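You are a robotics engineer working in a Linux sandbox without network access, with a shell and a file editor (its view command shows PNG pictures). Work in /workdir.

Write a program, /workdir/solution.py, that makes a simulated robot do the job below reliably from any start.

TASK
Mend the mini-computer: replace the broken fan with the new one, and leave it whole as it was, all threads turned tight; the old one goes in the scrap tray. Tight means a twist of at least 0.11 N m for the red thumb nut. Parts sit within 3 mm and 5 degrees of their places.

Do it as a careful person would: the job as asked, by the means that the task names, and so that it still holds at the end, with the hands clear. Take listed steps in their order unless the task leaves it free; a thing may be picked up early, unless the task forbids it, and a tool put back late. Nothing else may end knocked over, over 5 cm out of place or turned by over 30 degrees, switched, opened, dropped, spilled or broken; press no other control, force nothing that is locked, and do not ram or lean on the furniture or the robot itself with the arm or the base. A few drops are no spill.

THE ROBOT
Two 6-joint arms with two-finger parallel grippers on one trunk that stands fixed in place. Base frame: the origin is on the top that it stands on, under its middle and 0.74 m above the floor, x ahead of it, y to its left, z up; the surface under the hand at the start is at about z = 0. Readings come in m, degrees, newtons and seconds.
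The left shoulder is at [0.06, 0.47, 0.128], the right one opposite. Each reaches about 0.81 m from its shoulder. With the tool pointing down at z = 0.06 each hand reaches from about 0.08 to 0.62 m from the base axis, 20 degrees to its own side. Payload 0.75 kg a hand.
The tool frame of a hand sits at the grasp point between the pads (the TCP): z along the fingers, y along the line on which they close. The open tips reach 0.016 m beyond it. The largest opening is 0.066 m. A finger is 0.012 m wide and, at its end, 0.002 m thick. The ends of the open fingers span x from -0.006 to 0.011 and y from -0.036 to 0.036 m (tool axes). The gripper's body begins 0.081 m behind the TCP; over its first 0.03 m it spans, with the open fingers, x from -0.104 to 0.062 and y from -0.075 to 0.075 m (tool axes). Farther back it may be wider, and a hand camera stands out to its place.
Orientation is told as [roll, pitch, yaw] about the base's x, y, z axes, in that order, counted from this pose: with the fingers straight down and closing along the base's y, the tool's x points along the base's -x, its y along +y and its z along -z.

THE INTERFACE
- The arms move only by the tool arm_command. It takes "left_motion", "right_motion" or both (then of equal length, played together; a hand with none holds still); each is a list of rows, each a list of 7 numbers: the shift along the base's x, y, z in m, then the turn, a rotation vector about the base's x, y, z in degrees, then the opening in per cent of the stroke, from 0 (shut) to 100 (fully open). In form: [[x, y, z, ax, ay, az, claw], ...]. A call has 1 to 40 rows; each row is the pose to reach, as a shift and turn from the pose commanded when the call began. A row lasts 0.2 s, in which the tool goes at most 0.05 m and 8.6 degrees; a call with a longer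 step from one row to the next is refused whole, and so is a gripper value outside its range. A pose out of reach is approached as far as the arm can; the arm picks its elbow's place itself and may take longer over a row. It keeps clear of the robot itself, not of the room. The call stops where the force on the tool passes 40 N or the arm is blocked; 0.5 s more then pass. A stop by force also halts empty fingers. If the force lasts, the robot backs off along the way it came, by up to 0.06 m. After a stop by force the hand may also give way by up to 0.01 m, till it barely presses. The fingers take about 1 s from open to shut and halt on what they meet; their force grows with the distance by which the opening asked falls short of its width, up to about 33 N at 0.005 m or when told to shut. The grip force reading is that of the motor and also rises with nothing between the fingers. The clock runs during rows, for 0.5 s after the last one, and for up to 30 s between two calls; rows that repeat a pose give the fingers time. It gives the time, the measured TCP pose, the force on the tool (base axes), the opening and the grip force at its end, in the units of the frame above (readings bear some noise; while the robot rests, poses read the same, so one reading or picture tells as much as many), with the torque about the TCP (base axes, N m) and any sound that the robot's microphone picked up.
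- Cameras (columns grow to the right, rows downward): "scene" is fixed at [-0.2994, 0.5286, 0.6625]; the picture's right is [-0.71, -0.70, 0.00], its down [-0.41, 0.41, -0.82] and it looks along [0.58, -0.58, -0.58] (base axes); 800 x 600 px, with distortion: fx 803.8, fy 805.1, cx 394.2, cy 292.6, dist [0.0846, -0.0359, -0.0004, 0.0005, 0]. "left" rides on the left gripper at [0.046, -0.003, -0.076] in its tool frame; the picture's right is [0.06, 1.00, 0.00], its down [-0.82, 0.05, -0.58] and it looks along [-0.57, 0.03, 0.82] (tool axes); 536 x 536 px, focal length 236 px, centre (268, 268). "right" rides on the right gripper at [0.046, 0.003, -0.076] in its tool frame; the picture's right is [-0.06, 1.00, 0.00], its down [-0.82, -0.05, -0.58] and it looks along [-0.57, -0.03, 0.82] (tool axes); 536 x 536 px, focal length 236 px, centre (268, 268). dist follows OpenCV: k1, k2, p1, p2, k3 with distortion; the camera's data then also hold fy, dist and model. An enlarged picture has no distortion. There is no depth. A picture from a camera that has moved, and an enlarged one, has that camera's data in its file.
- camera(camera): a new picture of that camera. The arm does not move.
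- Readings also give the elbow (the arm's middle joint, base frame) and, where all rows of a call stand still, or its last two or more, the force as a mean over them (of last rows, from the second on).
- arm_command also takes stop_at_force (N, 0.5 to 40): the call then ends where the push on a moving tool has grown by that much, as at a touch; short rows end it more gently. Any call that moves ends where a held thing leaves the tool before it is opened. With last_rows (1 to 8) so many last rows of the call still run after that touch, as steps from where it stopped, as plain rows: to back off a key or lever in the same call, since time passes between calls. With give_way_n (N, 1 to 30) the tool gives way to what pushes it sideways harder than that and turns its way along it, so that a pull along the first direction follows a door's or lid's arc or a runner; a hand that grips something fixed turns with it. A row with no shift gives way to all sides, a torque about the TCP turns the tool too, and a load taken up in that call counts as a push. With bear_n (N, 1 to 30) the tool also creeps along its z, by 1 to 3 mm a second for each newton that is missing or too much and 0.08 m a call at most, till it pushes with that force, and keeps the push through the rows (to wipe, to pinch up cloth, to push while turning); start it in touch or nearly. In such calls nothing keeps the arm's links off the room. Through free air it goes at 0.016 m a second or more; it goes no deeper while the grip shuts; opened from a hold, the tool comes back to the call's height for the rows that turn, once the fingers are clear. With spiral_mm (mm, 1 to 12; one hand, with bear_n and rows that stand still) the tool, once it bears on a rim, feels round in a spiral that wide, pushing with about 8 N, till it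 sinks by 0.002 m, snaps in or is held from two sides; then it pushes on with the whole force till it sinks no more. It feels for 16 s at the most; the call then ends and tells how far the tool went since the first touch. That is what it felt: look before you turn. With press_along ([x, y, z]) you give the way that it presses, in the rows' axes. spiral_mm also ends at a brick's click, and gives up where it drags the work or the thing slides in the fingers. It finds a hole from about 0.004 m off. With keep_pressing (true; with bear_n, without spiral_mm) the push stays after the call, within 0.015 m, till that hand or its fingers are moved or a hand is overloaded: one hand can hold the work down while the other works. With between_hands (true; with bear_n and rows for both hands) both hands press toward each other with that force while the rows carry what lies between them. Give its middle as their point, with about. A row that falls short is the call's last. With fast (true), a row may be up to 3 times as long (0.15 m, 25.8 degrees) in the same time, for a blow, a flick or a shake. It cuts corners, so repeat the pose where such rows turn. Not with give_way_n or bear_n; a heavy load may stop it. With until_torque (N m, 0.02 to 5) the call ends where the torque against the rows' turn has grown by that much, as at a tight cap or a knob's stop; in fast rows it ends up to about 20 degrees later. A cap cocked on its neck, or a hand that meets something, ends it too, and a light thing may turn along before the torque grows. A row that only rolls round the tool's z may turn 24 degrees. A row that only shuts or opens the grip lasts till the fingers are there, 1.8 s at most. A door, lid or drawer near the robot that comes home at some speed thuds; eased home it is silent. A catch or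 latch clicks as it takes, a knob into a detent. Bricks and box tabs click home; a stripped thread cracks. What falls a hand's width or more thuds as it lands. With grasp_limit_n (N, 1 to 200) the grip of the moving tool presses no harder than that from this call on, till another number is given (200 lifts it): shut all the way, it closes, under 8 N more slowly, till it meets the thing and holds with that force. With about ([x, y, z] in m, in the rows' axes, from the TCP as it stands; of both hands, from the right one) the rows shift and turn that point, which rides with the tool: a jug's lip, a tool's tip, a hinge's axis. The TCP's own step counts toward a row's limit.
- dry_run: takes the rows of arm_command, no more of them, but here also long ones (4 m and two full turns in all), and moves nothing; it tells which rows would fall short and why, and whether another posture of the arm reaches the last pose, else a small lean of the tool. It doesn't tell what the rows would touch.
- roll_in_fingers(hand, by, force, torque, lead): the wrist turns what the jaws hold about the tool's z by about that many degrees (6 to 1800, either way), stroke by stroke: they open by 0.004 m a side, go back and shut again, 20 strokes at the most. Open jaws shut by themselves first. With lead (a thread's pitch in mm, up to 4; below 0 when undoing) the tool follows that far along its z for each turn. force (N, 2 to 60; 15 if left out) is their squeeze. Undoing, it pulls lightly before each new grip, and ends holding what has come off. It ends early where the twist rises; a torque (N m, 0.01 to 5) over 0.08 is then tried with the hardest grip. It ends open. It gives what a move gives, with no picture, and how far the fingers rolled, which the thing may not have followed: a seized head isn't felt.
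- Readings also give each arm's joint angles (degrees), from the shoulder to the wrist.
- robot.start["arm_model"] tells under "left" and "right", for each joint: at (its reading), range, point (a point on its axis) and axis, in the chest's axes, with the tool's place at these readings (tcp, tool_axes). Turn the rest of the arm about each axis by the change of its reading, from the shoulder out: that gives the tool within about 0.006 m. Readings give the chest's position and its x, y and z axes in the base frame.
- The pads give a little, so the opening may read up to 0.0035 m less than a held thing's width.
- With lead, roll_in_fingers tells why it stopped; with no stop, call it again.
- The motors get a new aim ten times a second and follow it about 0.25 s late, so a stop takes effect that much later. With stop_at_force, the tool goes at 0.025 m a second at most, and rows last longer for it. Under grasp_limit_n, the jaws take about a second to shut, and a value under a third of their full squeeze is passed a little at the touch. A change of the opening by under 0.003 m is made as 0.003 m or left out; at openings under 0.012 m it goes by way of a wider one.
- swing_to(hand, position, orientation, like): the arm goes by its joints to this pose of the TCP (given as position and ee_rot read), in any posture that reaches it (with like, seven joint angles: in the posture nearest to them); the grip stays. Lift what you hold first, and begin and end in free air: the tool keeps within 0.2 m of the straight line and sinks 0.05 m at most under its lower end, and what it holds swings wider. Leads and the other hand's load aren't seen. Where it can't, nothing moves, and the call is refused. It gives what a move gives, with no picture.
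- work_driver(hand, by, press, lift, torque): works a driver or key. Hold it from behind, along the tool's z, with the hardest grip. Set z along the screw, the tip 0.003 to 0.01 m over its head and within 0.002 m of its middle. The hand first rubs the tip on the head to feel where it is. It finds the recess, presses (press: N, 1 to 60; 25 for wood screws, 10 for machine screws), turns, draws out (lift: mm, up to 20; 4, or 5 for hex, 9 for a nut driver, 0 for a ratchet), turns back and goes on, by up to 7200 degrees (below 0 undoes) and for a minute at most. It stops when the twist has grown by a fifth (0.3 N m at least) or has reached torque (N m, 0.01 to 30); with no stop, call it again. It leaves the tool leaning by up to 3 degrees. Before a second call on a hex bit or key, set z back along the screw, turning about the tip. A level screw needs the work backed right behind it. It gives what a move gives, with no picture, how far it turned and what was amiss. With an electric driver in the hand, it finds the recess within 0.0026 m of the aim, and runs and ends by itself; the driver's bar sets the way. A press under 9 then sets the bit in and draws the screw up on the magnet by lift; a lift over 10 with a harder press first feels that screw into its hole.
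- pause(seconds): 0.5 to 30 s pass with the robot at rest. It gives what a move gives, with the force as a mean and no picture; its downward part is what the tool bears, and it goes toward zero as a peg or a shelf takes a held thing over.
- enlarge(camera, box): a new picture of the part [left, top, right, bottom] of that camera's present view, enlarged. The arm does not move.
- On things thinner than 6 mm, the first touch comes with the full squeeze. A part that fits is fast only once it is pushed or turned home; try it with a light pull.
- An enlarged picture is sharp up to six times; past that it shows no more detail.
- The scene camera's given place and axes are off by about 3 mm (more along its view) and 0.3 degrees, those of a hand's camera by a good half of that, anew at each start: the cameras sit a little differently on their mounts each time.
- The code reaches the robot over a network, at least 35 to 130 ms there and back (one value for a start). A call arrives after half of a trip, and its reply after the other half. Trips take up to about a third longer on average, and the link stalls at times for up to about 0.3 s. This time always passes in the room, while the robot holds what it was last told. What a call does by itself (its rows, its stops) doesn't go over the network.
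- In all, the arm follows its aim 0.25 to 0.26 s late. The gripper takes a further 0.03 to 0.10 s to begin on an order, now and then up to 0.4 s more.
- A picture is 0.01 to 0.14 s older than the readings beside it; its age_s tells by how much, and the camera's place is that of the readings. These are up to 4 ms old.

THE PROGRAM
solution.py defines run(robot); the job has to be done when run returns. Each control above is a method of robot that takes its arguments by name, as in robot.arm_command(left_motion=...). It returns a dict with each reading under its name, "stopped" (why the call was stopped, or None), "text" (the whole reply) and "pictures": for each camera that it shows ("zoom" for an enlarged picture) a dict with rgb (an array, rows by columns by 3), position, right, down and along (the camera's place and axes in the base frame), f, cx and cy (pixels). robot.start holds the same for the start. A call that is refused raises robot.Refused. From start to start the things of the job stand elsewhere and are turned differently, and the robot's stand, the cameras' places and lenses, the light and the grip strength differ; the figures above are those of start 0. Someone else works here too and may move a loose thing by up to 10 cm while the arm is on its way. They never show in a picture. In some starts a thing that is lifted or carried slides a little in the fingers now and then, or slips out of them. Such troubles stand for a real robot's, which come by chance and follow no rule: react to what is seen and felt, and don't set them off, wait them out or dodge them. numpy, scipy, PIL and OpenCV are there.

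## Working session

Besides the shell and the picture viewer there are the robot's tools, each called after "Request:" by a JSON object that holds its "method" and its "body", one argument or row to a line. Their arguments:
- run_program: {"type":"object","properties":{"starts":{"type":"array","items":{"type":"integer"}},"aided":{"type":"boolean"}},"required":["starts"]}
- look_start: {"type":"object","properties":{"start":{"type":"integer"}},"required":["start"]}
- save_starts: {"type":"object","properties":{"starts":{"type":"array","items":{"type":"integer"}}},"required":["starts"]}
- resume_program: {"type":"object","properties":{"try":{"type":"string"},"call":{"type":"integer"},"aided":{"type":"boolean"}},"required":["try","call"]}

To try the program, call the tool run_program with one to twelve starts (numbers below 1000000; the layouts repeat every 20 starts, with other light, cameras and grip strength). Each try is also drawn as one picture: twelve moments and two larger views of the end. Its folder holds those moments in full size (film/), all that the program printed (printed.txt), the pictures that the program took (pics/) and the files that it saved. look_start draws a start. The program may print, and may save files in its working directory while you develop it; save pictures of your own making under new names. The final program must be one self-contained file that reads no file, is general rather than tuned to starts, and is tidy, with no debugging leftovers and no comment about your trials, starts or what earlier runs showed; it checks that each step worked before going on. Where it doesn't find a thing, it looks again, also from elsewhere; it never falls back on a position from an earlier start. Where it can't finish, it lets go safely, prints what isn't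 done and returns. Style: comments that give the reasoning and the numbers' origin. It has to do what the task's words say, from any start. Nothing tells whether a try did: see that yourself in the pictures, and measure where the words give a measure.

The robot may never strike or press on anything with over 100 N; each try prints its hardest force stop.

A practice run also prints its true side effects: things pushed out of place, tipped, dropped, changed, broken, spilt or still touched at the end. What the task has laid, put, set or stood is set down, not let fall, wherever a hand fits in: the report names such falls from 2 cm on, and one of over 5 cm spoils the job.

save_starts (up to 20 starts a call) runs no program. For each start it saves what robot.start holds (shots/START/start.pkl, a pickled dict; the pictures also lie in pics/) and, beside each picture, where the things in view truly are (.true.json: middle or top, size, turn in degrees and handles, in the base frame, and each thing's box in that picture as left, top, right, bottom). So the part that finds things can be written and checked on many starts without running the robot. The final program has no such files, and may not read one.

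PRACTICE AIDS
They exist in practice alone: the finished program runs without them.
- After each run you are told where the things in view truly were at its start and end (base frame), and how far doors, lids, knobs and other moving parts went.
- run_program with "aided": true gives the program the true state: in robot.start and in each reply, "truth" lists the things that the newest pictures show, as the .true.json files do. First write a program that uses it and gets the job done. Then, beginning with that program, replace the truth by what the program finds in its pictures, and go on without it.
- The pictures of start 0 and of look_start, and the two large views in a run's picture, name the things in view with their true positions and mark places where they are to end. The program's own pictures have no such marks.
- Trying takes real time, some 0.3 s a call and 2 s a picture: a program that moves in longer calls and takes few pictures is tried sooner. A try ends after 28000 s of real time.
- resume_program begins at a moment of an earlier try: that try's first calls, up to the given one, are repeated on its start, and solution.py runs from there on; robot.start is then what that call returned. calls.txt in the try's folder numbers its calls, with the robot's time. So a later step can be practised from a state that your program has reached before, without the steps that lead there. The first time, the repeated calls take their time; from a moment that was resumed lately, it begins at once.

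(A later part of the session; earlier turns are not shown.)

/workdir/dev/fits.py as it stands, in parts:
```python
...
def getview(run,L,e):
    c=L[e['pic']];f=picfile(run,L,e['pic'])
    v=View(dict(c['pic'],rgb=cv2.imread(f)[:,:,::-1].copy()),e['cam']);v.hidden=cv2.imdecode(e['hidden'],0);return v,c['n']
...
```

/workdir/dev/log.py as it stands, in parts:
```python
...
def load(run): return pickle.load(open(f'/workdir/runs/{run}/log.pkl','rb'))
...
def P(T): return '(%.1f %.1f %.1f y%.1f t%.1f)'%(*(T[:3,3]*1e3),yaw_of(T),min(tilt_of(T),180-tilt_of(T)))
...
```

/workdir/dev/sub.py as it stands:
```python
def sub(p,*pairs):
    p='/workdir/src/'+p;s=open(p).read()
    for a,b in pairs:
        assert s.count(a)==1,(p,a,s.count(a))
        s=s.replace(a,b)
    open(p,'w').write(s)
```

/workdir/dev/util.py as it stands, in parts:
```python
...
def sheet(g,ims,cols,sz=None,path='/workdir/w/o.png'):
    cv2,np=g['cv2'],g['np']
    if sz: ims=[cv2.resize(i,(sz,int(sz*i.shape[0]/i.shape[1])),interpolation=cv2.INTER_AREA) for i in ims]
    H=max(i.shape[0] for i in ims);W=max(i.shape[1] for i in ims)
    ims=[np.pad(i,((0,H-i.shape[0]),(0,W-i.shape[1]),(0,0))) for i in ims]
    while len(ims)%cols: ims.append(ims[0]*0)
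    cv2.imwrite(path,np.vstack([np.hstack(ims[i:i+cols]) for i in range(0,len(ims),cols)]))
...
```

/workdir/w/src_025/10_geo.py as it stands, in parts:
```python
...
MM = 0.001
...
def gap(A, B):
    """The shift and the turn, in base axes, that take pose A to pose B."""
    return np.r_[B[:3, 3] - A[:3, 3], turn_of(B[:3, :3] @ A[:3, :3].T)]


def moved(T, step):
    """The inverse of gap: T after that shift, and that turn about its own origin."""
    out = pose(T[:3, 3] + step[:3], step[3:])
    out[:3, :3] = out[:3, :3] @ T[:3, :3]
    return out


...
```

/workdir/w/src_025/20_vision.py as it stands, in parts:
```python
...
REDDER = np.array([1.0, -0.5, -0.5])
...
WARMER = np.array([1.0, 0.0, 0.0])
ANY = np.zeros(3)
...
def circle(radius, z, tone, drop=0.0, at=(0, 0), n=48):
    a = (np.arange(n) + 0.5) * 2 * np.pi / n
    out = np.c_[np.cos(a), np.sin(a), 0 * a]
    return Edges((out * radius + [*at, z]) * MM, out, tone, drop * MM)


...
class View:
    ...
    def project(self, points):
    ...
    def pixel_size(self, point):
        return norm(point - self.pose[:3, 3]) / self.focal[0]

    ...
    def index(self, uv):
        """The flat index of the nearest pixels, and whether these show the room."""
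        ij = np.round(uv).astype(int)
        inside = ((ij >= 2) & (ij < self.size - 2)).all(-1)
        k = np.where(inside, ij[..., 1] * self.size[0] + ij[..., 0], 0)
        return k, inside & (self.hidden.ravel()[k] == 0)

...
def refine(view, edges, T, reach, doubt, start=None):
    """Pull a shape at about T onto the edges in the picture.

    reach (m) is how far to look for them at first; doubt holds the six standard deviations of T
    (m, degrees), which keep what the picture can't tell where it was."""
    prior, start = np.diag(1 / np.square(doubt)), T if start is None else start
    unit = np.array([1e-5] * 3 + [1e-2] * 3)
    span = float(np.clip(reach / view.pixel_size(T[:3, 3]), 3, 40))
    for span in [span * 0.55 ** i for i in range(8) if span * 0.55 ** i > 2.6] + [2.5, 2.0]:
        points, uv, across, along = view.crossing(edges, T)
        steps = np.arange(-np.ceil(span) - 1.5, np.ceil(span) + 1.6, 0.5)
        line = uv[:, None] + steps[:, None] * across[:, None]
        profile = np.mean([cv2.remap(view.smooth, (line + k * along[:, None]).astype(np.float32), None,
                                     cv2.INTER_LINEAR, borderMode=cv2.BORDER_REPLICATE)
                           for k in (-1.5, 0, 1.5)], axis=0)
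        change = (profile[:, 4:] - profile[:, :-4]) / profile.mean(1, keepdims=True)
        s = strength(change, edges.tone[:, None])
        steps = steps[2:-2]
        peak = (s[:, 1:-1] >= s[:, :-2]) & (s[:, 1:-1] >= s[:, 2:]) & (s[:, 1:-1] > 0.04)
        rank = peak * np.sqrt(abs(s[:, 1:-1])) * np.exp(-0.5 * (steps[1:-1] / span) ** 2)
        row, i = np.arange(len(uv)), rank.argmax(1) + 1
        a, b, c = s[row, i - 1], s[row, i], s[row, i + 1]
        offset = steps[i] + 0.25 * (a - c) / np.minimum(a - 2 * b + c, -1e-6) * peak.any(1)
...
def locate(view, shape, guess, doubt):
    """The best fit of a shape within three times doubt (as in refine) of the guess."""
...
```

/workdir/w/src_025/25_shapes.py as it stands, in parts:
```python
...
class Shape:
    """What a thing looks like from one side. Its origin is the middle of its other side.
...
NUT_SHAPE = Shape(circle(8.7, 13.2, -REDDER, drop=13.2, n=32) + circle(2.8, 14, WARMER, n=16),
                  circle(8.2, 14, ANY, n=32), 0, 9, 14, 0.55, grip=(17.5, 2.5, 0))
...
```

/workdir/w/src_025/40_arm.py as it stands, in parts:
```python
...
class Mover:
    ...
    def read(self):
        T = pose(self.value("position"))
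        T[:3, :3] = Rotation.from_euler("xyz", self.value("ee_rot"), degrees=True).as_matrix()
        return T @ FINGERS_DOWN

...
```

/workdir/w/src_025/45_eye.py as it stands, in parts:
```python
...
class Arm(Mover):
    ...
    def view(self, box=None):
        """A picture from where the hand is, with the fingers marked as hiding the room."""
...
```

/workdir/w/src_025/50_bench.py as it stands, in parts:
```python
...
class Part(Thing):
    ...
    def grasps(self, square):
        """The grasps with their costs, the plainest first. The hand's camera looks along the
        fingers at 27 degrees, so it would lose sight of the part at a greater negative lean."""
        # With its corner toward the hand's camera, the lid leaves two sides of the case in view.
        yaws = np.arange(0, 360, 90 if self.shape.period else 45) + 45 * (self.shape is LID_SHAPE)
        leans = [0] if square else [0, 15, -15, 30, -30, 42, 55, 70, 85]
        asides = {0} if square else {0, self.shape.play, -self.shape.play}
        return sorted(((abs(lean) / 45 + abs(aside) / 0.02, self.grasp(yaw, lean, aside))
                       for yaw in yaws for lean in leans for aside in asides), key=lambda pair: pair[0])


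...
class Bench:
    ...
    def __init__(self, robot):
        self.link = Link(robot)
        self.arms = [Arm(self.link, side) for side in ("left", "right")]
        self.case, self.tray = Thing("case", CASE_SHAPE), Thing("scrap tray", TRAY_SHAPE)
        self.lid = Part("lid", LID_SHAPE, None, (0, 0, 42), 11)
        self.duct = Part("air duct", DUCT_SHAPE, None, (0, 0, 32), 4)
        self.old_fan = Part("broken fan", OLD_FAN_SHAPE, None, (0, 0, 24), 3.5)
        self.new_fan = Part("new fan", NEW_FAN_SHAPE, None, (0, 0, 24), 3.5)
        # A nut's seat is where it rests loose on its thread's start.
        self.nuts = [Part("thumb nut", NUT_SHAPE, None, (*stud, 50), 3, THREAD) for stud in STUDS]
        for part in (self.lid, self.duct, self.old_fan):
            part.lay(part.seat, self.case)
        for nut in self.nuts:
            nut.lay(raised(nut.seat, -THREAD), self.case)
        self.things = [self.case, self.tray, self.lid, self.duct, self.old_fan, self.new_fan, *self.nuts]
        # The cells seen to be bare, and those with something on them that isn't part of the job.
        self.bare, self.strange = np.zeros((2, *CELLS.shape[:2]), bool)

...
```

View /workdir/w/o.png

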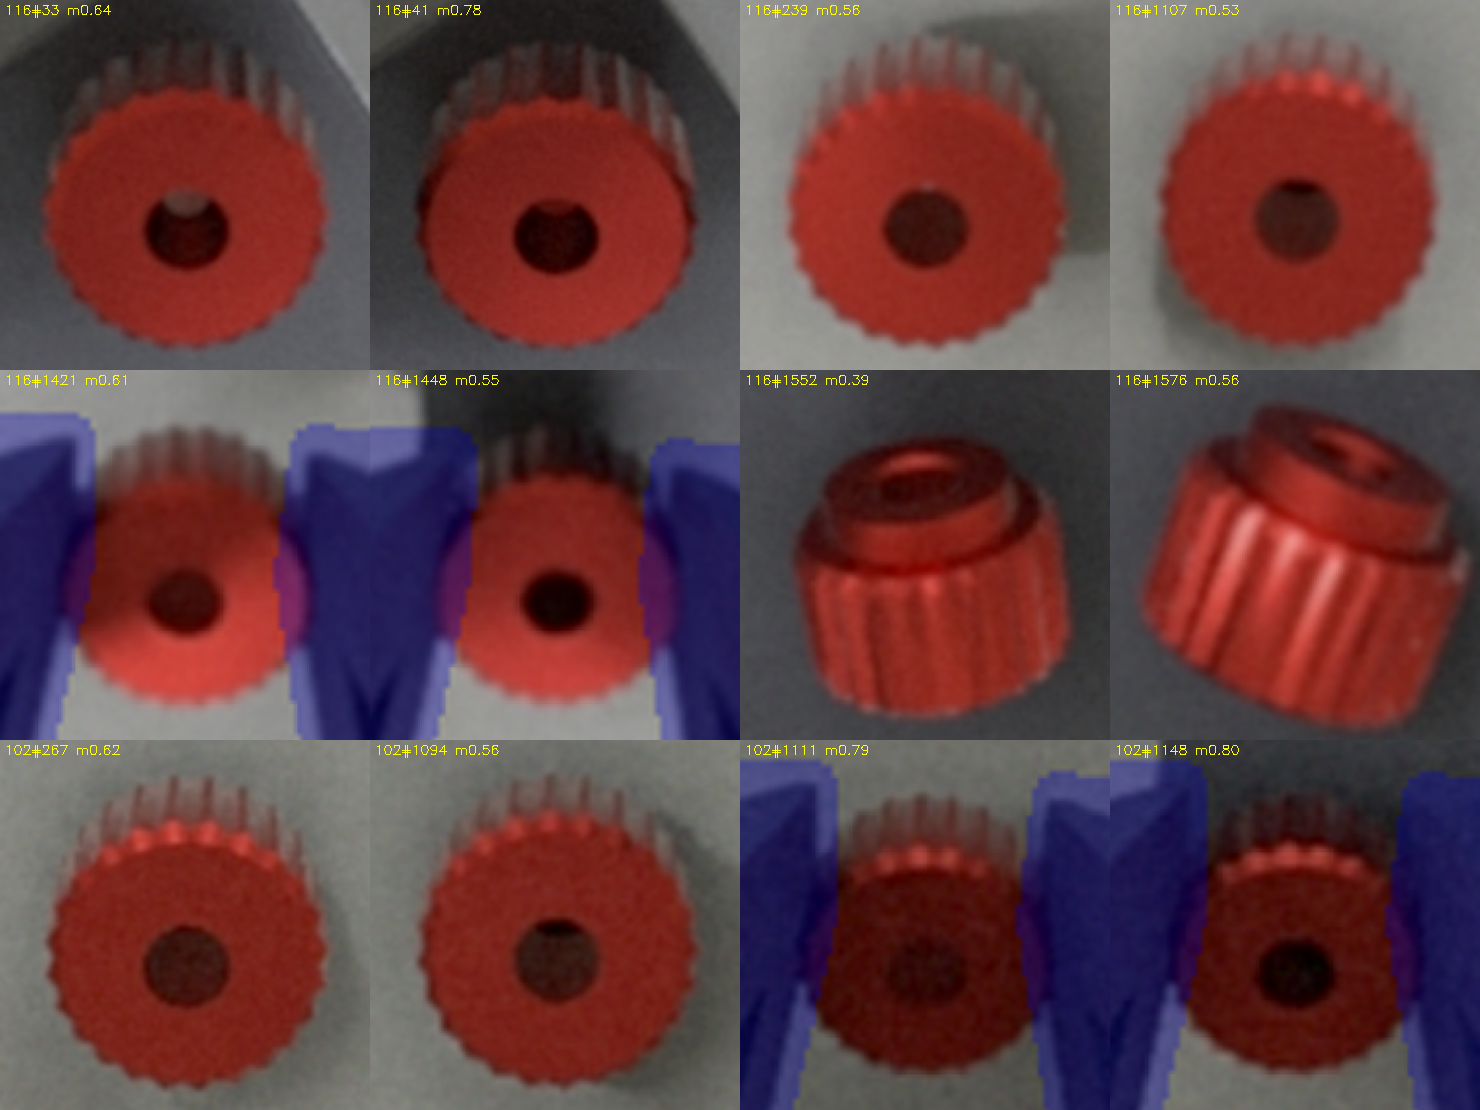

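```bash
cd /workdir && python3 w/mis.py 018 019 020 021 022 023 024 025 2>&1 | grep -A2 -E "slipped|left the tool" | cut -c1-420; cat w/slips.py
```

```text
020_start0 317 #499 put_aside/set_down/travel/__init__ ('the lid slipped out of the fingers',)
      before [('omputer', [186, 73, 27], -61.0, 0), ('ir duct', [186, 73, 41], -61.0, 0), ('ter lid', [185, 74, 74], -61.0, 1), ('new fan', [384, 17, 6], 65.0, 0), ('umb nut', [32, 146, 7], -143.0, 0), ('umb nut', [341, 125, 7], -120.0, 0), ('ken fan', [186, 73, 30], -61.0, 0)]
      after [('ir duct', [186, 73, 40], -61.0, 0), ('ter lid', [230, 115, 52], -62.0, 8)]
--
022_start13 403 #667 fit/enter/overlook/travel/__init__ ('the new fan slipped out of the fingers',)
      before [('omputer', [251, -11, 27], -74.0, 0), ('ir duct', [82, 233, 9], -76.0, 0), ('ter lid', [393, 207, 9], -75.0, 0), ('new fan', [316, -152, 74], -11.0, 1), ('umb nut', [96, 142, 7], -119.0, 0), ('umb nut', [416, -146, 7], -123.0, 0), ('ken fan', [218, 188, 10], -14.0, 0)]
      after [('new fan', [244, -54, 30], 11.0, 24)]
--
022_start2 413 #681 scrap_old_fan/travel/__init__ ('the broken fan slipped out of the fingers',)
      before [('omputer', [323, 2, 27], -87.0, 0), ('ir duct', [159, 225, 9], -87.0, 0), ('ter lid', [316, 219, 9], -84.0, 0), ('new fan', [312, -158, 6], -97.0, 0), ('umb nut', [190, 130, 7], -148.0, 0), ('umb nut', [394, -120, 7], -110.0, 0), ('ken fan', [324, 2, 73], -88.0, 1)]
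      after [('ken fan', [282, -11, 28], -87.0, 27)]
--
022_start8 371 #601 scrap_old_fan/fetch/set_down/travel/__init__ ('the broken fan slipped out of the fingers',)
      before [('omputer', [202, 105, 27], -96.0, 0), ('ir duct', [332, 162, 9], -97.0, 0), ('ter lid', [303, 299, 9], -97.0, 0), ('new fan', [167, -115, 6], 160.0, 0), ('umb nut', [75, 140, 7], -116.0, 0), ('umb nut', [365, 98, 7], 135.0, 0), ('ken fan', [203, 106, 74], -96.0, 1)]
      after [('ken fan', [240, -19, 6], -110.0, 0)]
--
023_start13 405 #677 fit/enter/travel/__init__ ('the new fan slipped out of the fingers',)
      before [('omputer', [251, -11, 27], -74.0, 0), ('ir duct', [86, 233, 9], -75.0, 0), ('ter lid', [393, 207, 9], -75.0, 0), ('new fan', [315, -155, 73], -11.0, 0), ('umb nut', [101, 143, 7], -96.0, 0), ('umb nut', [416, -151, 7], -165.0, 0), ('ken fan', [218, 188, 10], -105.0, 0)]
      after [('new fan', [277, -56, 33], 16.0, 45)]
--
025_start103 445 #752 scrap/make_ready/put_aside/set_down/travel/__init__ ('the broken fan slipped out of the fingers',)
      before [('omputer', [409, 176, 27], -40.0, 0), ('ir duct', [454, 393, 9], -40.0, 0), ('ter lid', [275, 339, 9], -39.0, 0), ('new fan', [249, 113, 6], 17.0, 0), ('umb nut', [241, 208, 7], -114.0, 0), ('umb nut', [510, 307, 7], 48.0, 0), ('ken fan', [177, -5, 70], -85.0, 1)]
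      after [('ken fan', [169, -14, 6], -85.0, 0)]
--
025_start110 316 #498 remove/put_aside/set_down/lower/__init__ ('the lid slipped out of the fingers',)
      before [('omputer', [262, 95, 27], -174.0, 0), ('ir duct', [262, 95, 41], -174.0, 0), ('ter lid', [276, 311, 9], -171.0, 0), ('new fan', [170, -138, 6], -142.0, 0), ('umb nut', [382, 183, 7], 147.0, 0), ('umb nut', [98, 139, 7], 147.0, 0), ('ken fan', [262, 95, 30], -174.0, 0)]
      after []
025_start110 416 #695 scrap/set_down/__init__ ('the broken fan slipped out of the fingers',)
      before [('omputer', [262, 95, 27], -174.0, 0), ('ir duct', [107, 232, 9], -173.0, 0), ('ter lid', [276, 311, 9], -171.0, 0), ('new fan', [170, -138, 6], -142.0, 0), ('umb nut', [382, 183, 7], 147.0, 0), ('umb nut', [98, 139, 7], 147.0, 0), ('ken fan', [362, -58, 30], 96.0, 1)]
      after [('ken fan', [361, -58, 10], 95.0, 0)]
--
025_start117 419 #692 scrap/make_ready/put_aside/set_down/lower/__init__ ('the broken fan slipped out of the fingers',)
      before [('omputer', [353, 68, 27], -54.0, 0), ('ir duct', [254, 201, 9], -53.0, 0), ('ter lid', [380, 375, 9], -52.0, 0), ('new fan', [135, -68, 6], -49.0, 0), ('umb nut', [195, 133, 7], -42.0, 0), ('umb nut', [311, 231, 7], -68.0, 0), ('ken fan', [220, 23, 10], -53.0, 0)]
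      after [('ken fan', [220, 23, 6], -53.0, 0)]
import sys;sys.path.insert(0,'/workdir/dev')
from log import *
NAMES=('mini-computer','air duct','computer lid','new fan','broken fan','red thumb nut')
def tr(e,names=NAMES): return [(t['name'][-7:],np.round(np.array(t['centre'])*1e3).astype(int).tolist(),t['yaw'],t['tilt']) for t in e['truth'] or [] if t['name'] in names and 'centre' in t]
for run in sys.argv[1:]:
    L=load(run);C=[e for e in L if e['kind']=='call']
    for i,e in enumerate(C):
        if 'left the tool' in (e['r'].get('stopped') or ''):
            h='left' if 'left_motion' in e['args'] else 'right';ld=C[i-1]['arms'][h]['load']
            nm={'lid':'computer lid','thumb nut':'red thumb nut'}.get(ld,ld)
            print(run,e['n'],ld,e['r']['stopped'][:18],len(e['args'][h+'_motion']),'rows')
            for k in range(i-4,i+2):
                c=C[k];r=c['r']
                if h+'_position' in r: print('  ',c['n'],'t%.1f'%r['time_s'],short(c['where'])[-24:],P(readpose(G,r,h)@FINGERS_DOWN),'w%.1f'%(r[h+'_grip_width']*1e3),r.get('heard') or '',tr(c,(nm,)))
            print('   later',tr(C[min(i+9,len(C)-1)],(nm,'mini-computer')))
```

```bash
cd /workdir && cat dev/util.py && cat > w/nutb.py <<'E'
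import sys;sys.path.insert(0,'/workdir/dev')
from fits import *
import collections
S0=NUT_SHAPE
M={'old':S0,
 'rim':Shape(circle(8.7,13.2,-REDDER,n=40)+circle(2.75,14,WARMER,n=16),None,0,9,14,.55),
 'rim2':Shape(circle(8.7,13.2,-REDDER,n=32)+circle(2.75,14,WARMER,n=24),None,0,9,14,.55),
 'rim3':Shape(circle(8.8,13.0,-REDDER,n=32)+circle(2.8,14,WARMER,n=24),None,0,9,14,.55),
}
rng=np.random.default_rng(0);R=collections.defaultdict(list);N=0
for run in [d.split('/')[-1] for d in sorted(glob.glob('/workdir/runs/025*'))]:
    L=load(run);seen=set()
    for i,e in enumerate(L):
        if e['kind']=='fit' and e['shape']=='NUT_SHAPE' and e['pic'] not in seen and e['doubt'] is not None and 'find' not in e['where']:
            if run.endswith('116') and i>1540: break
            seen.add(e['pic']);w=e['where'].split('/')[-1];N+=1
            if w=='centre_on' and N%12 or w=='inspect_load' and N%3: continue
            v,n=getview(run,L,e)
            if w=='inspect_load': v.hidden[:]=0
            if w=='look': w+=str(int(e['guess'][2,3]>.02))
            for k,S in M.items():
                f=locate(v,S,e['guess'],e['doubt']);g=locate(v,S,moved(f.pose,rng.normal(size=6).clip(-2,2)*e['doubt']),e['doubt'])
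                d=gap(f.pose,g.pose)[:3]*1e3
                R[w,k].append((f.match,norm(d[:2]),abs(d[2]),gap(e['pose'],f.pose)[2]*1e3,(inv(v.pose)@f.pose-inv(v.pose)@e['pose'])[1,3]*1e3))
for k in sorted(R):
    a=np.array(R[k]);print(k,len(a),'match',np.percentile(a[:,0],[0,10,50]).round(2),'dxy',np.percentile(a[:,1],[50,90,100]).round(2),'dz',np.percentile(a[:,2],[50,90,100]).round(2),'vs old z',np.percentile(a[:,3],[10,50,90]).round(2),'down',np.percentile(a[:,4],[10,50,90]).round(2))
E
time python3 w/nutb.py
```

```text
import glob,pickle,json,sys
def load_src(g,upto='99'):
    for f in sorted(glob.glob('/workdir/src/*.py')):
        if f.split('/')[-1][:2]<=upto: exec(compile(open(f).read(),f,'exec'),g)
    g['np'].set_printoptions(precision=2,suppress=True,linewidth=200)
def draw(g,view,items,scale=1):
    cv2,np=g['cv2'],g['np']
    im=view.data['rgb'][:,:,::-1].copy();im=(255*(im/255)**0.8).astype(np.uint8)
    im[view.hidden>0]=(im[view.hidden>0]*0.7+[60,0,0]).astype(np.uint8)
    im=cv2.resize(im,None,fx=scale,fy=scale,interpolation=cv2.INTER_CUBIC)
    for (E,T),col in zip(items,[(0,255,0),(255,0,255),(0,255,255),(255,255,0)]*5):
        for a in view.crossing(E,T)[1]:
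            if abs(a).max()<3000: cv2.circle(im,(int((a[0]+.5)*scale*16-8),int((a[1]+.5)*scale*16-8)),12,col,-1,cv2.LINE_AA,4)
    return im
def sheet(g,ims,cols,sz=None,path='/workdir/w/o.png'):
    cv2,np=g['cv2'],g['np']
    if sz: ims=[cv2.resize(i,(sz,int(sz*i.shape[0]/i.shape[1])),interpolation=cv2.INTER_AREA) for i in ims]
    H=max(i.shape[0] for i in ims);W=max(i.shape[1] for i in ims)
    ims=[np.pad(i,((0,H-i.shape[0]),(0,W-i.shape[1]),(0,0))) for i in ims]
    while len(ims)%cols: ims.append(ims[0]*0)
    cv2.imwrite(path,np.vstack([np.hstack(ims[i:i+cols]) for i in range(0,len(ims),cols)]))
def plots(grid,cols,w=260,h=230,path='/workdir/w/o.png',line=False):
    """grid: list of (title,[(x,y),...])"""
    import cv2,numpy as np
    ims=[];C=[(0,0,220),(0,160,0),(220,0,0),(0,160,220),(200,0,200),(160,160,0),(0,0,0),(120,120,120),(0,90,140)]
    for t,S in grid:
        im=np.full((h,w,3),255,np.uint8);S=[(np.array(x,float),np.array(y,float)) for x,y in S]
        X=np.concatenate([x for x,y in S]);Y=np.concatenate([y for x,y in S]);x0,x1,y0,y1=X.min(),X.max()+1e-9,Y.min(),Y.max()+1e-9
        f=lambda x,y:(int(8+(x-x0)/(x1-x0)*(w-16)),int(h-16-(y-y0)/(y1-y0)*(h-34)))
        cv2.line(im,f(x0,0),f(x1,0),(200,200,200));cv2.line(im,f(0,y0),f(0,y1),(200,200,200))
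        for i,(x,y) in enumerate(S):
            for k,(a,b) in enumerate(zip(x,y)):
                cv2.circle(im,f(a,b),2,C[i%9],-1)
                if line and k: cv2.line(im,f(x[k-1],y[k-1]),f(a,b),C[i%9])
        cv2.putText(im,f'{t} y {y0:.2f}..{y1:.2f}',(3,12),0,.42,(0,0,0));cv2.putText(im,f'x {x0:.2f}..{x1:.2f}',(3,h-3),0,.42,(0,0,0));cv2.rectangle(im,(0,0),(w,h),(0,0,0));ims.append(im)
    while len(ims)%cols: ims.append(ims[0]*0)
    cv2.imwrite(path,np.vstack([np.hstack(ims[i:i+cols]) for i in range(0,len(ims),cols)]))
def readpose(g,r,h):
    T=g['pose'](r[h+'_position']);T[:3,:3]=g['Rotation'].from_euler('xyz',r[h+'_ee_rot'],degrees=True).as_matrix();return T@g['FINGERS_DOWN']
def rectify(g,v,T,z,half,res,c=(0,0)):
    cv2,np=g['cv2'],g['np'];a=np.arange(-half,half+1e-6,res);X,Y=np.meshgrid(a+c[0],-a+c[1])
    uv=v.project(g['apply'](T,np.stack([X,Y,0*X+z],-1)*1e-3)).astype(np.float32)
    return cv2.remap(v.data['rgb'][:,:,::-1].copy(),uv,None,cv2.INTER_CUBIC)
('centre_on', 'old') 66 match [0.7  0.72 0.76] dxy [0.05 0.12 0.24] dz [0.07 0.16 0.35] vs old z [0. 0. 0.] down [0. 0. 0.]
('centre_on', 'rim') 66 match [0.75 0.79 0.84] dxy [0.09 0.3  0.74] dz [0.13 0.41 1.14] vs old z [-0.06  0.52  1.01] down [-0.03  0.01  0.05]
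('centre_on', 'rim2') 66 match [0.77 0.82 0.88] dxy [0.08 0.29 1.51] dz [0.12 0.4  2.23] vs old z [-0.16  0.43  0.86] down [-0.05 -0.01  0.06]
('centre_on', 'rim3') 66 match [0.68 0.79 0.86] dxy [0.12 0.3  1.12] dz [0.2  0.44 1.68] vs old z [-0.66 -0.15  0.37] down [-0.03 -0.01  0.03]
('inspect_load', 'old') 65 match [0.5  0.7  0.76] dxy [0.22 0.64 1.17] dz [0.25 0.74 1.27] vs old z [-0.31  0.04  0.36] down [-0.02 -0.    0.02]
('inspect_load', 'rim') 65 match [0.57 0.68 0.8 ] dxy [0.32 0.75 1.8 ] dz [0.31 1.05 2.98] vs old z [-0.45  0.21  1.05] down [-0.06 -0.02  0.03]
('inspect_load', 'rim2') 65 match [0.55 0.71 0.82] dxy [0.35 0.73 1.42] dz [0.4  1.11 1.65] vs old z [-0.47  0.13  0.94] down [-0.07 -0.03  0.02]
('inspect_load', 'rim3') 65 match [0.54 0.68 0.82] dxy [0.37 0.72 1.33] dz [0.44 0.98 1.83] vs old z [-0.78 -0.13  0.72] down [-0.07 -0.02  0.03]
('look0', 'old') 72 match [0.52 0.57 0.66] dxy [0.11 0.23 0.5 ] dz [0.22 0.6  1.06] vs old z [0. 0. 0.] down [0. 0. 0.]
('look0', 'rim') 72 match [0.68 0.82 0.89] dxy [0.14 0.38 0.68] dz [0.29 0.9  1.35] vs old z [0.42 0.79 1.77] down [-0.02  0.06  0.24]
('look0', 'rim2') 72 match [0.68 0.8  0.89] dxy [0.16 0.44 0.65] dz [0.32 0.97 1.62] vs old z [0.22 0.59 1.53] down [-0.05  0.02  0.22]
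('look0', 'rim3') 72 match [0.61 0.82 0.93] dxy [0.13 0.29 0.47] dz [0.28 0.62 0.98] vs old z [-0.01  0.21  0.59] down [-0.09 -0.05  0.02]
('look1', 'old') 49 match [0.6  0.64 0.7 ] dxy [0.07 0.22 0.36] dz [0.14 0.49 0.7 ] vs old z [0. 0. 0.] down [0. 0. 0.]
('look1', 'rim') 49 match [0.71 0.78 0.82] dxy [0.15 0.45 1.25] dz [0.3  0.76 2.28] vs old z [-0.09  0.91  1.95] down [-0.03  0.08  0.22]
('look1', 'rim2') 49 match [0.75 0.8  0.86] dxy [0.17 0.52 0.85] dz [0.33 0.97 1.61] vs old z [-0.25  0.5   1.58] down [-0.09  0.04  0.18]
('look1', 'rim3') 49 match [0.7  0.77 0.84] dxy [0.23 0.61 1.26] dz [0.42 1.09 1.99] vs old z [-0.79 -0.09  0.93] down [-0.15 -0.03  0.08]
real	7m42.010s
user	7m39.352s
sys	0m2.667s
```

```bash
cd /workdir && python3 - <<'E'
import sys;sys.path.insert(0,'dev')
from sub import sub
sub('20_vision.py',("""    span = float(np.clip(reach / view.pixel_size(T[:3, 3]), 3, 40))
""","""    span = float(np.clip(reach / view.pixel_size(T[:3, 3]), 3, 40))
    # The mean of three lines across an edge, 0.7 mm apart, evens out a nut's knurls.
    beside = max(1.5, 0.7 * MM / view.pixel_size(T[:3, 3]))
"""),("for k in (-1.5, 0, 1.5)], axis=0)","for k in (-beside, 0, beside)], axis=0)"))
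E
cat > w/nutb.py <<'E'
import sys;sys.path.insert(0,'/workdir/dev')
from fits import *
import collections
from multiprocessing import Pool
cv2.setNumThreads(1)
M=eval(open('/workdir/w/nutm.txt').read())
def job(run):
    rng=np.random.default_rng(0);R=[];N=0
    L=load(run);seen=set()
    for i,e in enumerate(L):
        if e['kind']=='fit' and e['shape']=='NUT_SHAPE' and e['pic'] not in seen and e['doubt'] is not None and 'find' not in e['where']:
            if run.endswith('116') and i>1540: break
            seen.add(e['pic']);w=e['where'].split('/')[-1];N+=1
            if w=='centre_on' and N%28 or w=='inspect_load' and N%5 or w=='look' and N%2: continue
            v,n=getview(run,L,e)
            if w=='inspect_load': v.hidden[:]=0
            if w=='look': w+=str(int(e['guess'][2,3]>.02))
            for k,S in M.items():
                f=locate(v,S,e['guess'],e['doubt']);g=locate(v,S,moved(f.pose,rng.normal(size=6).clip(-2,2)*e['doubt']*[1,1,1,0,0,1]),e['doubt'])
                d=gap(f.pose,g.pose)[:3]*1e3
                R.append(((w,k),(f.match,norm(d[:2]),abs(d[2]),gap(e['pose'],f.pose)[2]*1e3,(inv(v.pose)@f.pose-inv(v.pose)@e['pose'])[1,3]*1e3)))
    return R
R=collections.defaultdict(list)
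for r in Pool(2).map(job,[d.split('/')[-1] for d in sorted(glob.glob('/workdir/runs/025*'))]):
    for k,x in r: R[k].append(x)
for k in sorted(R):
    a=np.array(R[k]);print(k,len(a),'match',np.percentile(a[:,0],[0,10,50]).round(2),'dxy',np.percentile(a[:,1],[50,90,100]).round(2),'dz',np.percentile(a[:,2],[50,90,100]).round(2),'vs old z',np.percentile(a[:,3],[10,50,90]).round(2),'down',np.percentile(a[:,4],[10,50,90]).round(2))
E
cat > w/nutm.txt <<'E'
{'a':Shape(circle(8.75,13.1,-REDDER,n=44)+circle(2.78,14,WARMER,n=24),None,0,9,14,.55),
 'b':Shape(circle(8.75,13.1,-REDDER,n=44)+circle(2.78,14,WARMER,n=24),circle(8.2,14,ANY,n=16),0,9,14,.55)}
E
export OMP_NUM_THREADS=1 OPENBLAS_NUM_THREADS=1; time python3 w/nutb.py
```

```text
('centre_on', 'a') 34 match [0.72 0.82 0.87] dxy [0.06 0.35 0.98] dz [0.08 0.53 1.42] vs old z [-0.54  0.13  0.75] down [-0.03  0.01  0.03]
('centre_on', 'b') 34 match [0.79 0.81 0.85] dxy [0.02 0.07 0.25] dz [0.02 0.11 0.34] vs old z [-0.34 -0.06  0.27] down [-0.01  0.    0.03]
('inspect_load', 'a') 31 match [0.6  0.68 0.82] dxy [0.39 0.63 1.11] dz [0.5  0.92 1.36] vs old z [-0.75 -0.25  0.43] down [-0.07 -0.03  0.02]
('inspect_load', 'b') 31 match [0.63 0.71 0.82] dxy [0.18 0.44 0.72] dz [0.2  0.57 0.99] vs old z [-0.48 -0.16  0.3 ] down [-0.04 -0.02  0.02]
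('look0', 'a') 47 match [0.65 0.81 0.93] dxy [0.08 0.26 0.47] dz [0.18 0.56 1.2 ] vs old z [0.33 0.68 1.33] down [-0.05  0.03  0.15]
('look0', 'b') 47 match [0.62 0.75 0.83] dxy [0.05 0.19 0.43] dz [0.1  0.43 0.92] vs old z [0.1  0.53 1.33] down [-0.04  0.03  0.15]
('look1', 'a') 15 match [0.69 0.74 0.84] dxy [0.55 1.59 1.69] dz [0.94 2.85 3.1 ] vs old z [-0.14  0.39  1.79] down [-0.07 -0.    0.14]
('look1', 'b') 15 match [0.71 0.74 0.79] dxy [0.15 0.35 0.89] dz [0.29 0.58 1.59] vs old z [-0.29  0.03  1.33] down [-0.06 -0.    0.11]
real	1m10.954s
user	2m16.608s
sys	0m2.015s
```

```bash
cd /workdir && cat > w/nutang.py <<'E'
import sys;sys.path.insert(0,'/workdir/dev')
from fits import *
C=[]
for run in [d.split('/')[-1] for d in sorted(glob.glob('/workdir/runs/025*'))][:8]:
    L=load(run)
    for i,e in enumerate(L):
        if e['kind']=='fit' and e['shape'] in('LID_SHAPE','CASE_SHAPE','DUCT_SHAPE','NEW_FAN_SHAPE') and 'inspect' not in e['where'] and L[e['pic']]['control']=='camera':
            for t in L[e['pic']]['truth'] or []:
                if 'nut' in t['name'] and 'centre' in t:
                    c=np.array(t['centre']);d=e['cam'][:3,3]-c;a=np.degrees(np.arccos(d[2]/norm(d)))
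                    if norm(d)<.2: C.append((a,norm(d),run,i,c))
C.sort(key=lambda x:x[0]);ims=[]
for a0 in range(20,68,2):
    c=sorted([x for x in C if a0<=x[0]<a0+2],key=lambda x:x[1])
    for a,d,run,i,p in c[:6]:
        L=load(run);v,n=getview(run,L,L[i]);uv=v.project(p)
        if not v.index(uv)[1]: continue
        im=v.data['rgb'][:,:,::-1].copy();h=int(.03/v.pixel_size(p));im=cv2.resize(cv2.getRectSubPix(im,(2*h,2*h),tuple(map(float,uv))),(240,240),interpolation=cv2.INTER_CUBIC)
        cv2.putText(im,'%.0f deg %.0f mm'%(a,d*1e3),(4,14),0,.45,(0,255,255));ims.append(im);break
sheet(G,ims,6)
E
python3 w/nutang.py
```

```text
(no output)
```

View /workdir/w/o.png

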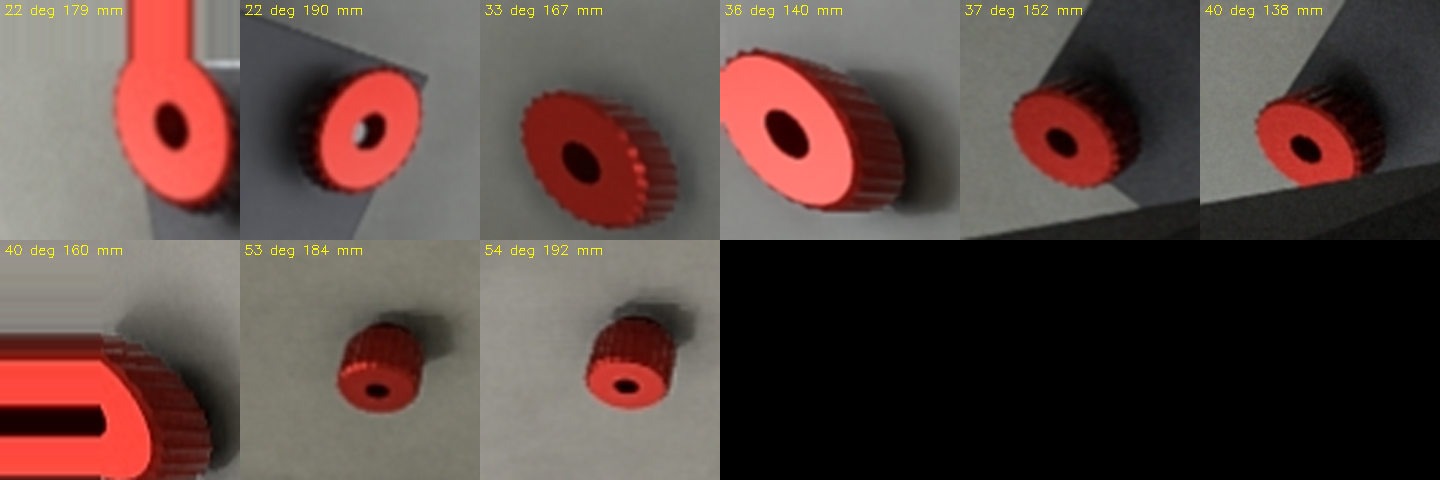

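```bash
cd /workdir && python3 - <<'E'
import sys;sys.path.insert(0,'dev')
from fits import *
ims=[]
for run in ('022_start13','022_start2','023_start13'):
    L=load(run);k=0
    for i,e in enumerate(L):
        if e['kind']=='fit' and 'ASKEW' in e['where'] and 'FAN' in e['shape']:
            k+=1
            if k>4: break
            v,n=getview(run,L,e);c=L[e['pic']]
            nm='new fan' if 'NEW' in e['shape'] else 'broken fan'
            t=[t for t in c['truth'] if t['name']==nm]
            print(run,i,e['where'][-30:],P(e['pose']),'m%.2f'%e['match'],t and (t[0]['centre'],t[0]['tilt']),'%.0f s'%e['t'])
            if not t: continue
            p=np.array(t[0]['centre']);uv=v.project(p);h=int(.045/v.pixel_size(p))
            im=v.data['rgb'][:,:,::-1].copy();im=(255*(im/255)**0.7).astype(np.uint8)
            im=cv2.resize(cv2.getRectSubPix(im,(2*h,2*h),tuple(map(float,uv))),(370,370),interpolation=cv2.INTER_CUBIC);cv2.putText(im,'%s #%d %dpx'%(run[-9:],i,2*h),(4,14),0,.45,(0,255,255));ims.append(im)
sheet(G,ims,4)
E
```

```text
023_start13 699 recover/_s/survey/hunt/ASKEW (271.0 -36.3 21.3 y0.2 t76.5) m0.45 ([0.277, -0.056, 0.033], 45) 66 s
023_start13 707 recover/_s/survey/hunt/ASKEW (195.4 -72.1 13.7 y26.6 t64.9) m0.62 ([0.277, -0.056, 0.033], 45) 73 s
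023_start13 714 recover/_s/survey/hunt/ASKEW (187.8 -17.2 -12.7 y-8.6 t64.5) m0.34 ([0.277, -0.056, 0.033], 45) 52 s
023_start13 721 recover/_s/survey/hunt/ASKEW (273.7 -56.4 23.1 y53.7 t14.3) m0.48 ([0.277, -0.056, 0.033], 45) 43 s
```

View /workdir/w/o.png

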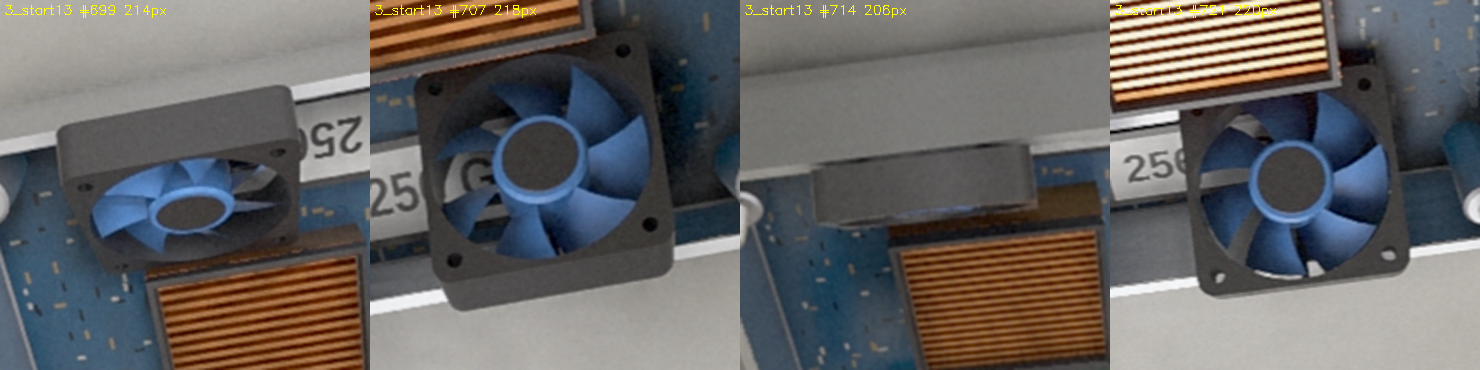

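```bash
cd /workdir && python3 dev/log.py 025_start114 372 384 | cut -c1-200; python3 dev/log.py 025_start117 278 290 | cut -c1-200; python3 dev/log.py 025_start119 155 172 | cut -c1-220
```

```text
372 t482 scrap/take/grip/relax r 1 (260.7 59.5 47.9 y-24.2 t5.6) F [-1, -6, -2] Tz 0.00 w66.0   
373 t484 take/grip/shut_on/set_fingers r 1 (260.8 59.7 48.9 y-24.2 t5.5) F [-4, -10, 0] Tz 0.00 w48.8   
374 t486 scrap/take/lift r 3 (260.7 59.5 51.1 y-24.1 t5.9) F [-3, -8, -2] Tz -0.03 w48.8  pop 
375 t487 scrap/take/lift r 2 (260.2 58.2 68.8 y-24.1 t5.0) F [4, 12, 1] Tz -0.02 w48.8   
   376 fit#615 ake/lift/view/inspect_load OLD_FAN (258.1 59.5 43.7 y-24.4 t1.1) d [0.2, -0.0, -0.2, 0.5, 0.3, -0.3] m0.84 s0.89
   376 fit#616 scrap/take/lift CASE (252.5 67.5 5.6 y-22.8 t2.8) d [-5.8, 6.9, 1.6, 0.5, -2.7, 1.5] m0.67 s0.39
377 t490 scrap/take/lift r 7 (260.8 60.1 50.1 y-24.2 t5.6) F [-5, -10, 6] Tz 0.03 w48.8   
378 t490 take/lift/let_go/relax r 1 (260.8 60.2 50.3 y-24.1 t5.6) F [-4, -5, -1] Tz 0.02 w48.8   
379 t492 take/lift/let_go/set_fingers r 1 (261.1 60.7 51.7 y-24.1 t5.4) F [-2, -3, -1] Tz 0.04 w64.8   
380 t493 scrap/take/lift/let_go r 3 (261.9 62.9 87.1 y-24.0 t3.7) F [4, 9, -1] Tz -0.02 w64.8   
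   380 MISHAP scrap/take/lift ("the broken fan didn't come off",)
381 t494 recover/empty_hand/let_go/relax r 1 (261.9 62.7 86.6 y-24.0 t3.6) F [2, 7, 1] Tz 0.03 w64.8   
382 t495 recover/empty_hand/let_go r 3 (261.4 61.4 118.9 y-24.2 t3.6) F [3, 5, -1] Tz 0.01 w64.8   
383 t497 _s/survey/go_home/travel r 5 (229.7 -22.4 194.4 y-24.4 t3.6) F [3, 9, 2] Tz -0.01 w64.8   
384 t500 _s/survey/go_home/travel r 14 (297.9 -422.5 253.7 y0.0 t0.8) F [3, 1, 1] Tz 0.02 w64.8   
278 t384 screw/turn_nut/shut_on/set_fingers l 1 (269.7 70.3 69.6 y-139.9 t2.0) F [0, -1, 6] Tz 0.02 w15.7   
279 t386 remove/unscrew/turn_nut/roll l 7 (268.0 69.3 69.2 y19.7 t2.0) F [1, -3, 8] Tz 0.03 w15.7   
280 t388 remove/unscrew/lift l 3 (268.2 69.3 76.8 y20.0 t1.8) F [1, -1, -3] Tz -0.03 w15.7   
281 t389 remove/unscrew/lift l 2 (267.6 68.8 89.5 y19.5 t2.0) F [0, -1, -3] Tz -0.02 w15.7   
   282 fit#432 rew/lift/view/inspect_load NUT (267.9 68.8 68.9 y-51.2 t0.6) d [-1.0, -0.5, -1.4, -0.2, 0.5, 0.0] m0.79 s0.66
   282 fit#433 remove/unscrew/lift LID (344.9 59.4 47.3 y-53.1 t4.4) d [-5.9, -2.3, 1.3, -3.0, 3.2, -2.1] m0.85 s0.22
283 t392 remove/unscrew/lift l 7 (267.8 69.4 69.5 y19.7 t1.9) F [-1, 1, 6] Tz 0.02 w15.7   
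284 t393 unscrew/lift/let_go/relax l 1 (267.8 69.4 69.6 y19.9 t1.9) F [2, -3, -1] Tz 0.01 w15.7   
285 t394 unscrew/lift/let_go/set_fingers l 1 (267.8 69.5 69.6 y19.9 t1.9) F [2, -4, 0] Tz 0.00 w31.7   
286 t395 remove/unscrew/lift/let_go l 4 (267.8 70.4 99.8 y19.9 t2.0) F [0, -1, -3] Tz 0.04 w31.7   
   286 MISHAP remove/unscrew/lift ("the thumb nut didn't come off",)
287 t396 recover/empty_hand/let_go/relax l 1 (267.9 70.2 100.0 y19.9 t2.1) F [2, -4, 1] Tz 0.01 w31.7   
288 t398 recover/empty_hand/let_go l 4 (268.2 70.2 129.7 y20.0 t2.3) F [0, -1, -4] Tz 0.02 w31.7   
289 t399 _s/survey/go_home/travel l 3 (268.0 71.0 190.6 y20.1 t2.3) F [1, -1, -3] Tz 0.00 w31.7   
290 t402 _s/survey/go_home/travel l 12 (298.4 423.0 256.0 y0.4 t0.7) F [4, -1, 2] Tz 0.01 w31.7   
155 t196 remove/unscrew/centre_on/settle l 1 (479.0 174.2 77.2 y-160.2 t5.2) F [1, 0, -3] Tz 0.02 w29.8   
156 t197 remove/unscrew/centre_on/settle l 1 (478.5 174.2 71.7 y-160.1 t5.1) F [6, -4, 1] Tz 0.01 w29.8   
157 t198 screw/turn_nut/shut_on/set_fingers l 1 (478.2 174.2 71.3 y-160.1 t5.1) F [5, -4, 0] Tz -0.05 w16.6   
158 t200 remove/unscrew/turn_nut/roll l 7 (474.4 173.5 70.6 y-1.6 t5.3) F [-1, 1, 3] Tz -0.17 w15.7   
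159 t201 move/unscrew/turn_back/set_fingers l 1 (475.4 173.8 70.9 y-0.3 t5.2) F [-2, 0, -1] Tz -0.02 w29.6   
160 t203 remove/unscrew/turn_back/roll l 7 (476.3 174.4 71.1 y-159.6 t4.9) F [-3, 1, -2] Tz 0.01 w29.6   
   161 fit#258 remove/unscrew/centre_on NUT (478.7 174.1 49.8 y-99.4 t0.0) d [-0.3, -0.5, -0.2, 0.0, 0.0, 0.0] m0.82 s1.00
162 t204 remove/unscrew/centre_on/settle l 1 (475.6 173.8 79.4 y-159.9 t5.1) F [1, -1, -2] Tz -0.03 w29.6   
163 t205 remove/unscrew/centre_on/settle l 1 (479.1 173.5 70.9 y-160.0 t5.0) F [-4, 2, 0] Tz 0.04 w29.6   
164 t206 screw/turn_nut/shut_on/set_fingers l 1 (479.3 174.0 69.4 y-160.0 t5.0) F [-7, 5, 2] Tz 0.00 w16.5   
165 t208 remove/unscrew/turn_nut/roll l 7 (476.3 172.5 69.3 y-2.5 t5.1) F [1, -1, 2] Tz 0.01 w0.0 stopped in row 7 (left hand): the held thing left the tool; the commanded pose is now the measured one  
   165 MISHAP remove/unscrew/turn_nut/roll ('the left arm was stopped (stopped in row 7 (left hand): the held thing left the tool; the commanded pose is now the measured one)',)
166 t209 recover/empty_hand/let_go/relax l 1 (476.3 172.5 69.3 y-2.5 t5.2) F [2, -2, 2] Tz -0.01 w0.0   
167 t210 over/empty_hand/let_go/set_fingers l 1 (476.6 172.3 69.1 y-2.5 t5.1) F [4, -1, 0] Tz -0.01 w16.0   
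168 t212 recover/empty_hand/let_go l 4 (476.9 172.3 96.5 y-2.7 t5.3) F [1, -2, -2] Tz 0.01 w16.0   
169 t213 _s/survey/go_home/travel l 1 (477.3 172.2 97.4 y-2.7 t5.3) F [0, 0, 0] Tz 0.00 w16.0   
170 t214 survey/go_home/travel/get_in_step l swing_to (477.3 172.3 97.0 y-2.7 t5.3) F [7, -4, 0] Tz -0.03 w16.0   
171 t215 _s/survey/go_home/travel l 4 (450.0 191.5 196.9 y-2.3 t5.2) F [2, -2, -2] Tz 0.00 w16.0   
172 t218 _s/survey/go_home/travel l 10 (299.3 423.4 255.6 y-0.1 t1.2) F [4, -2, 2] Tz -0.01 w16.0   
```

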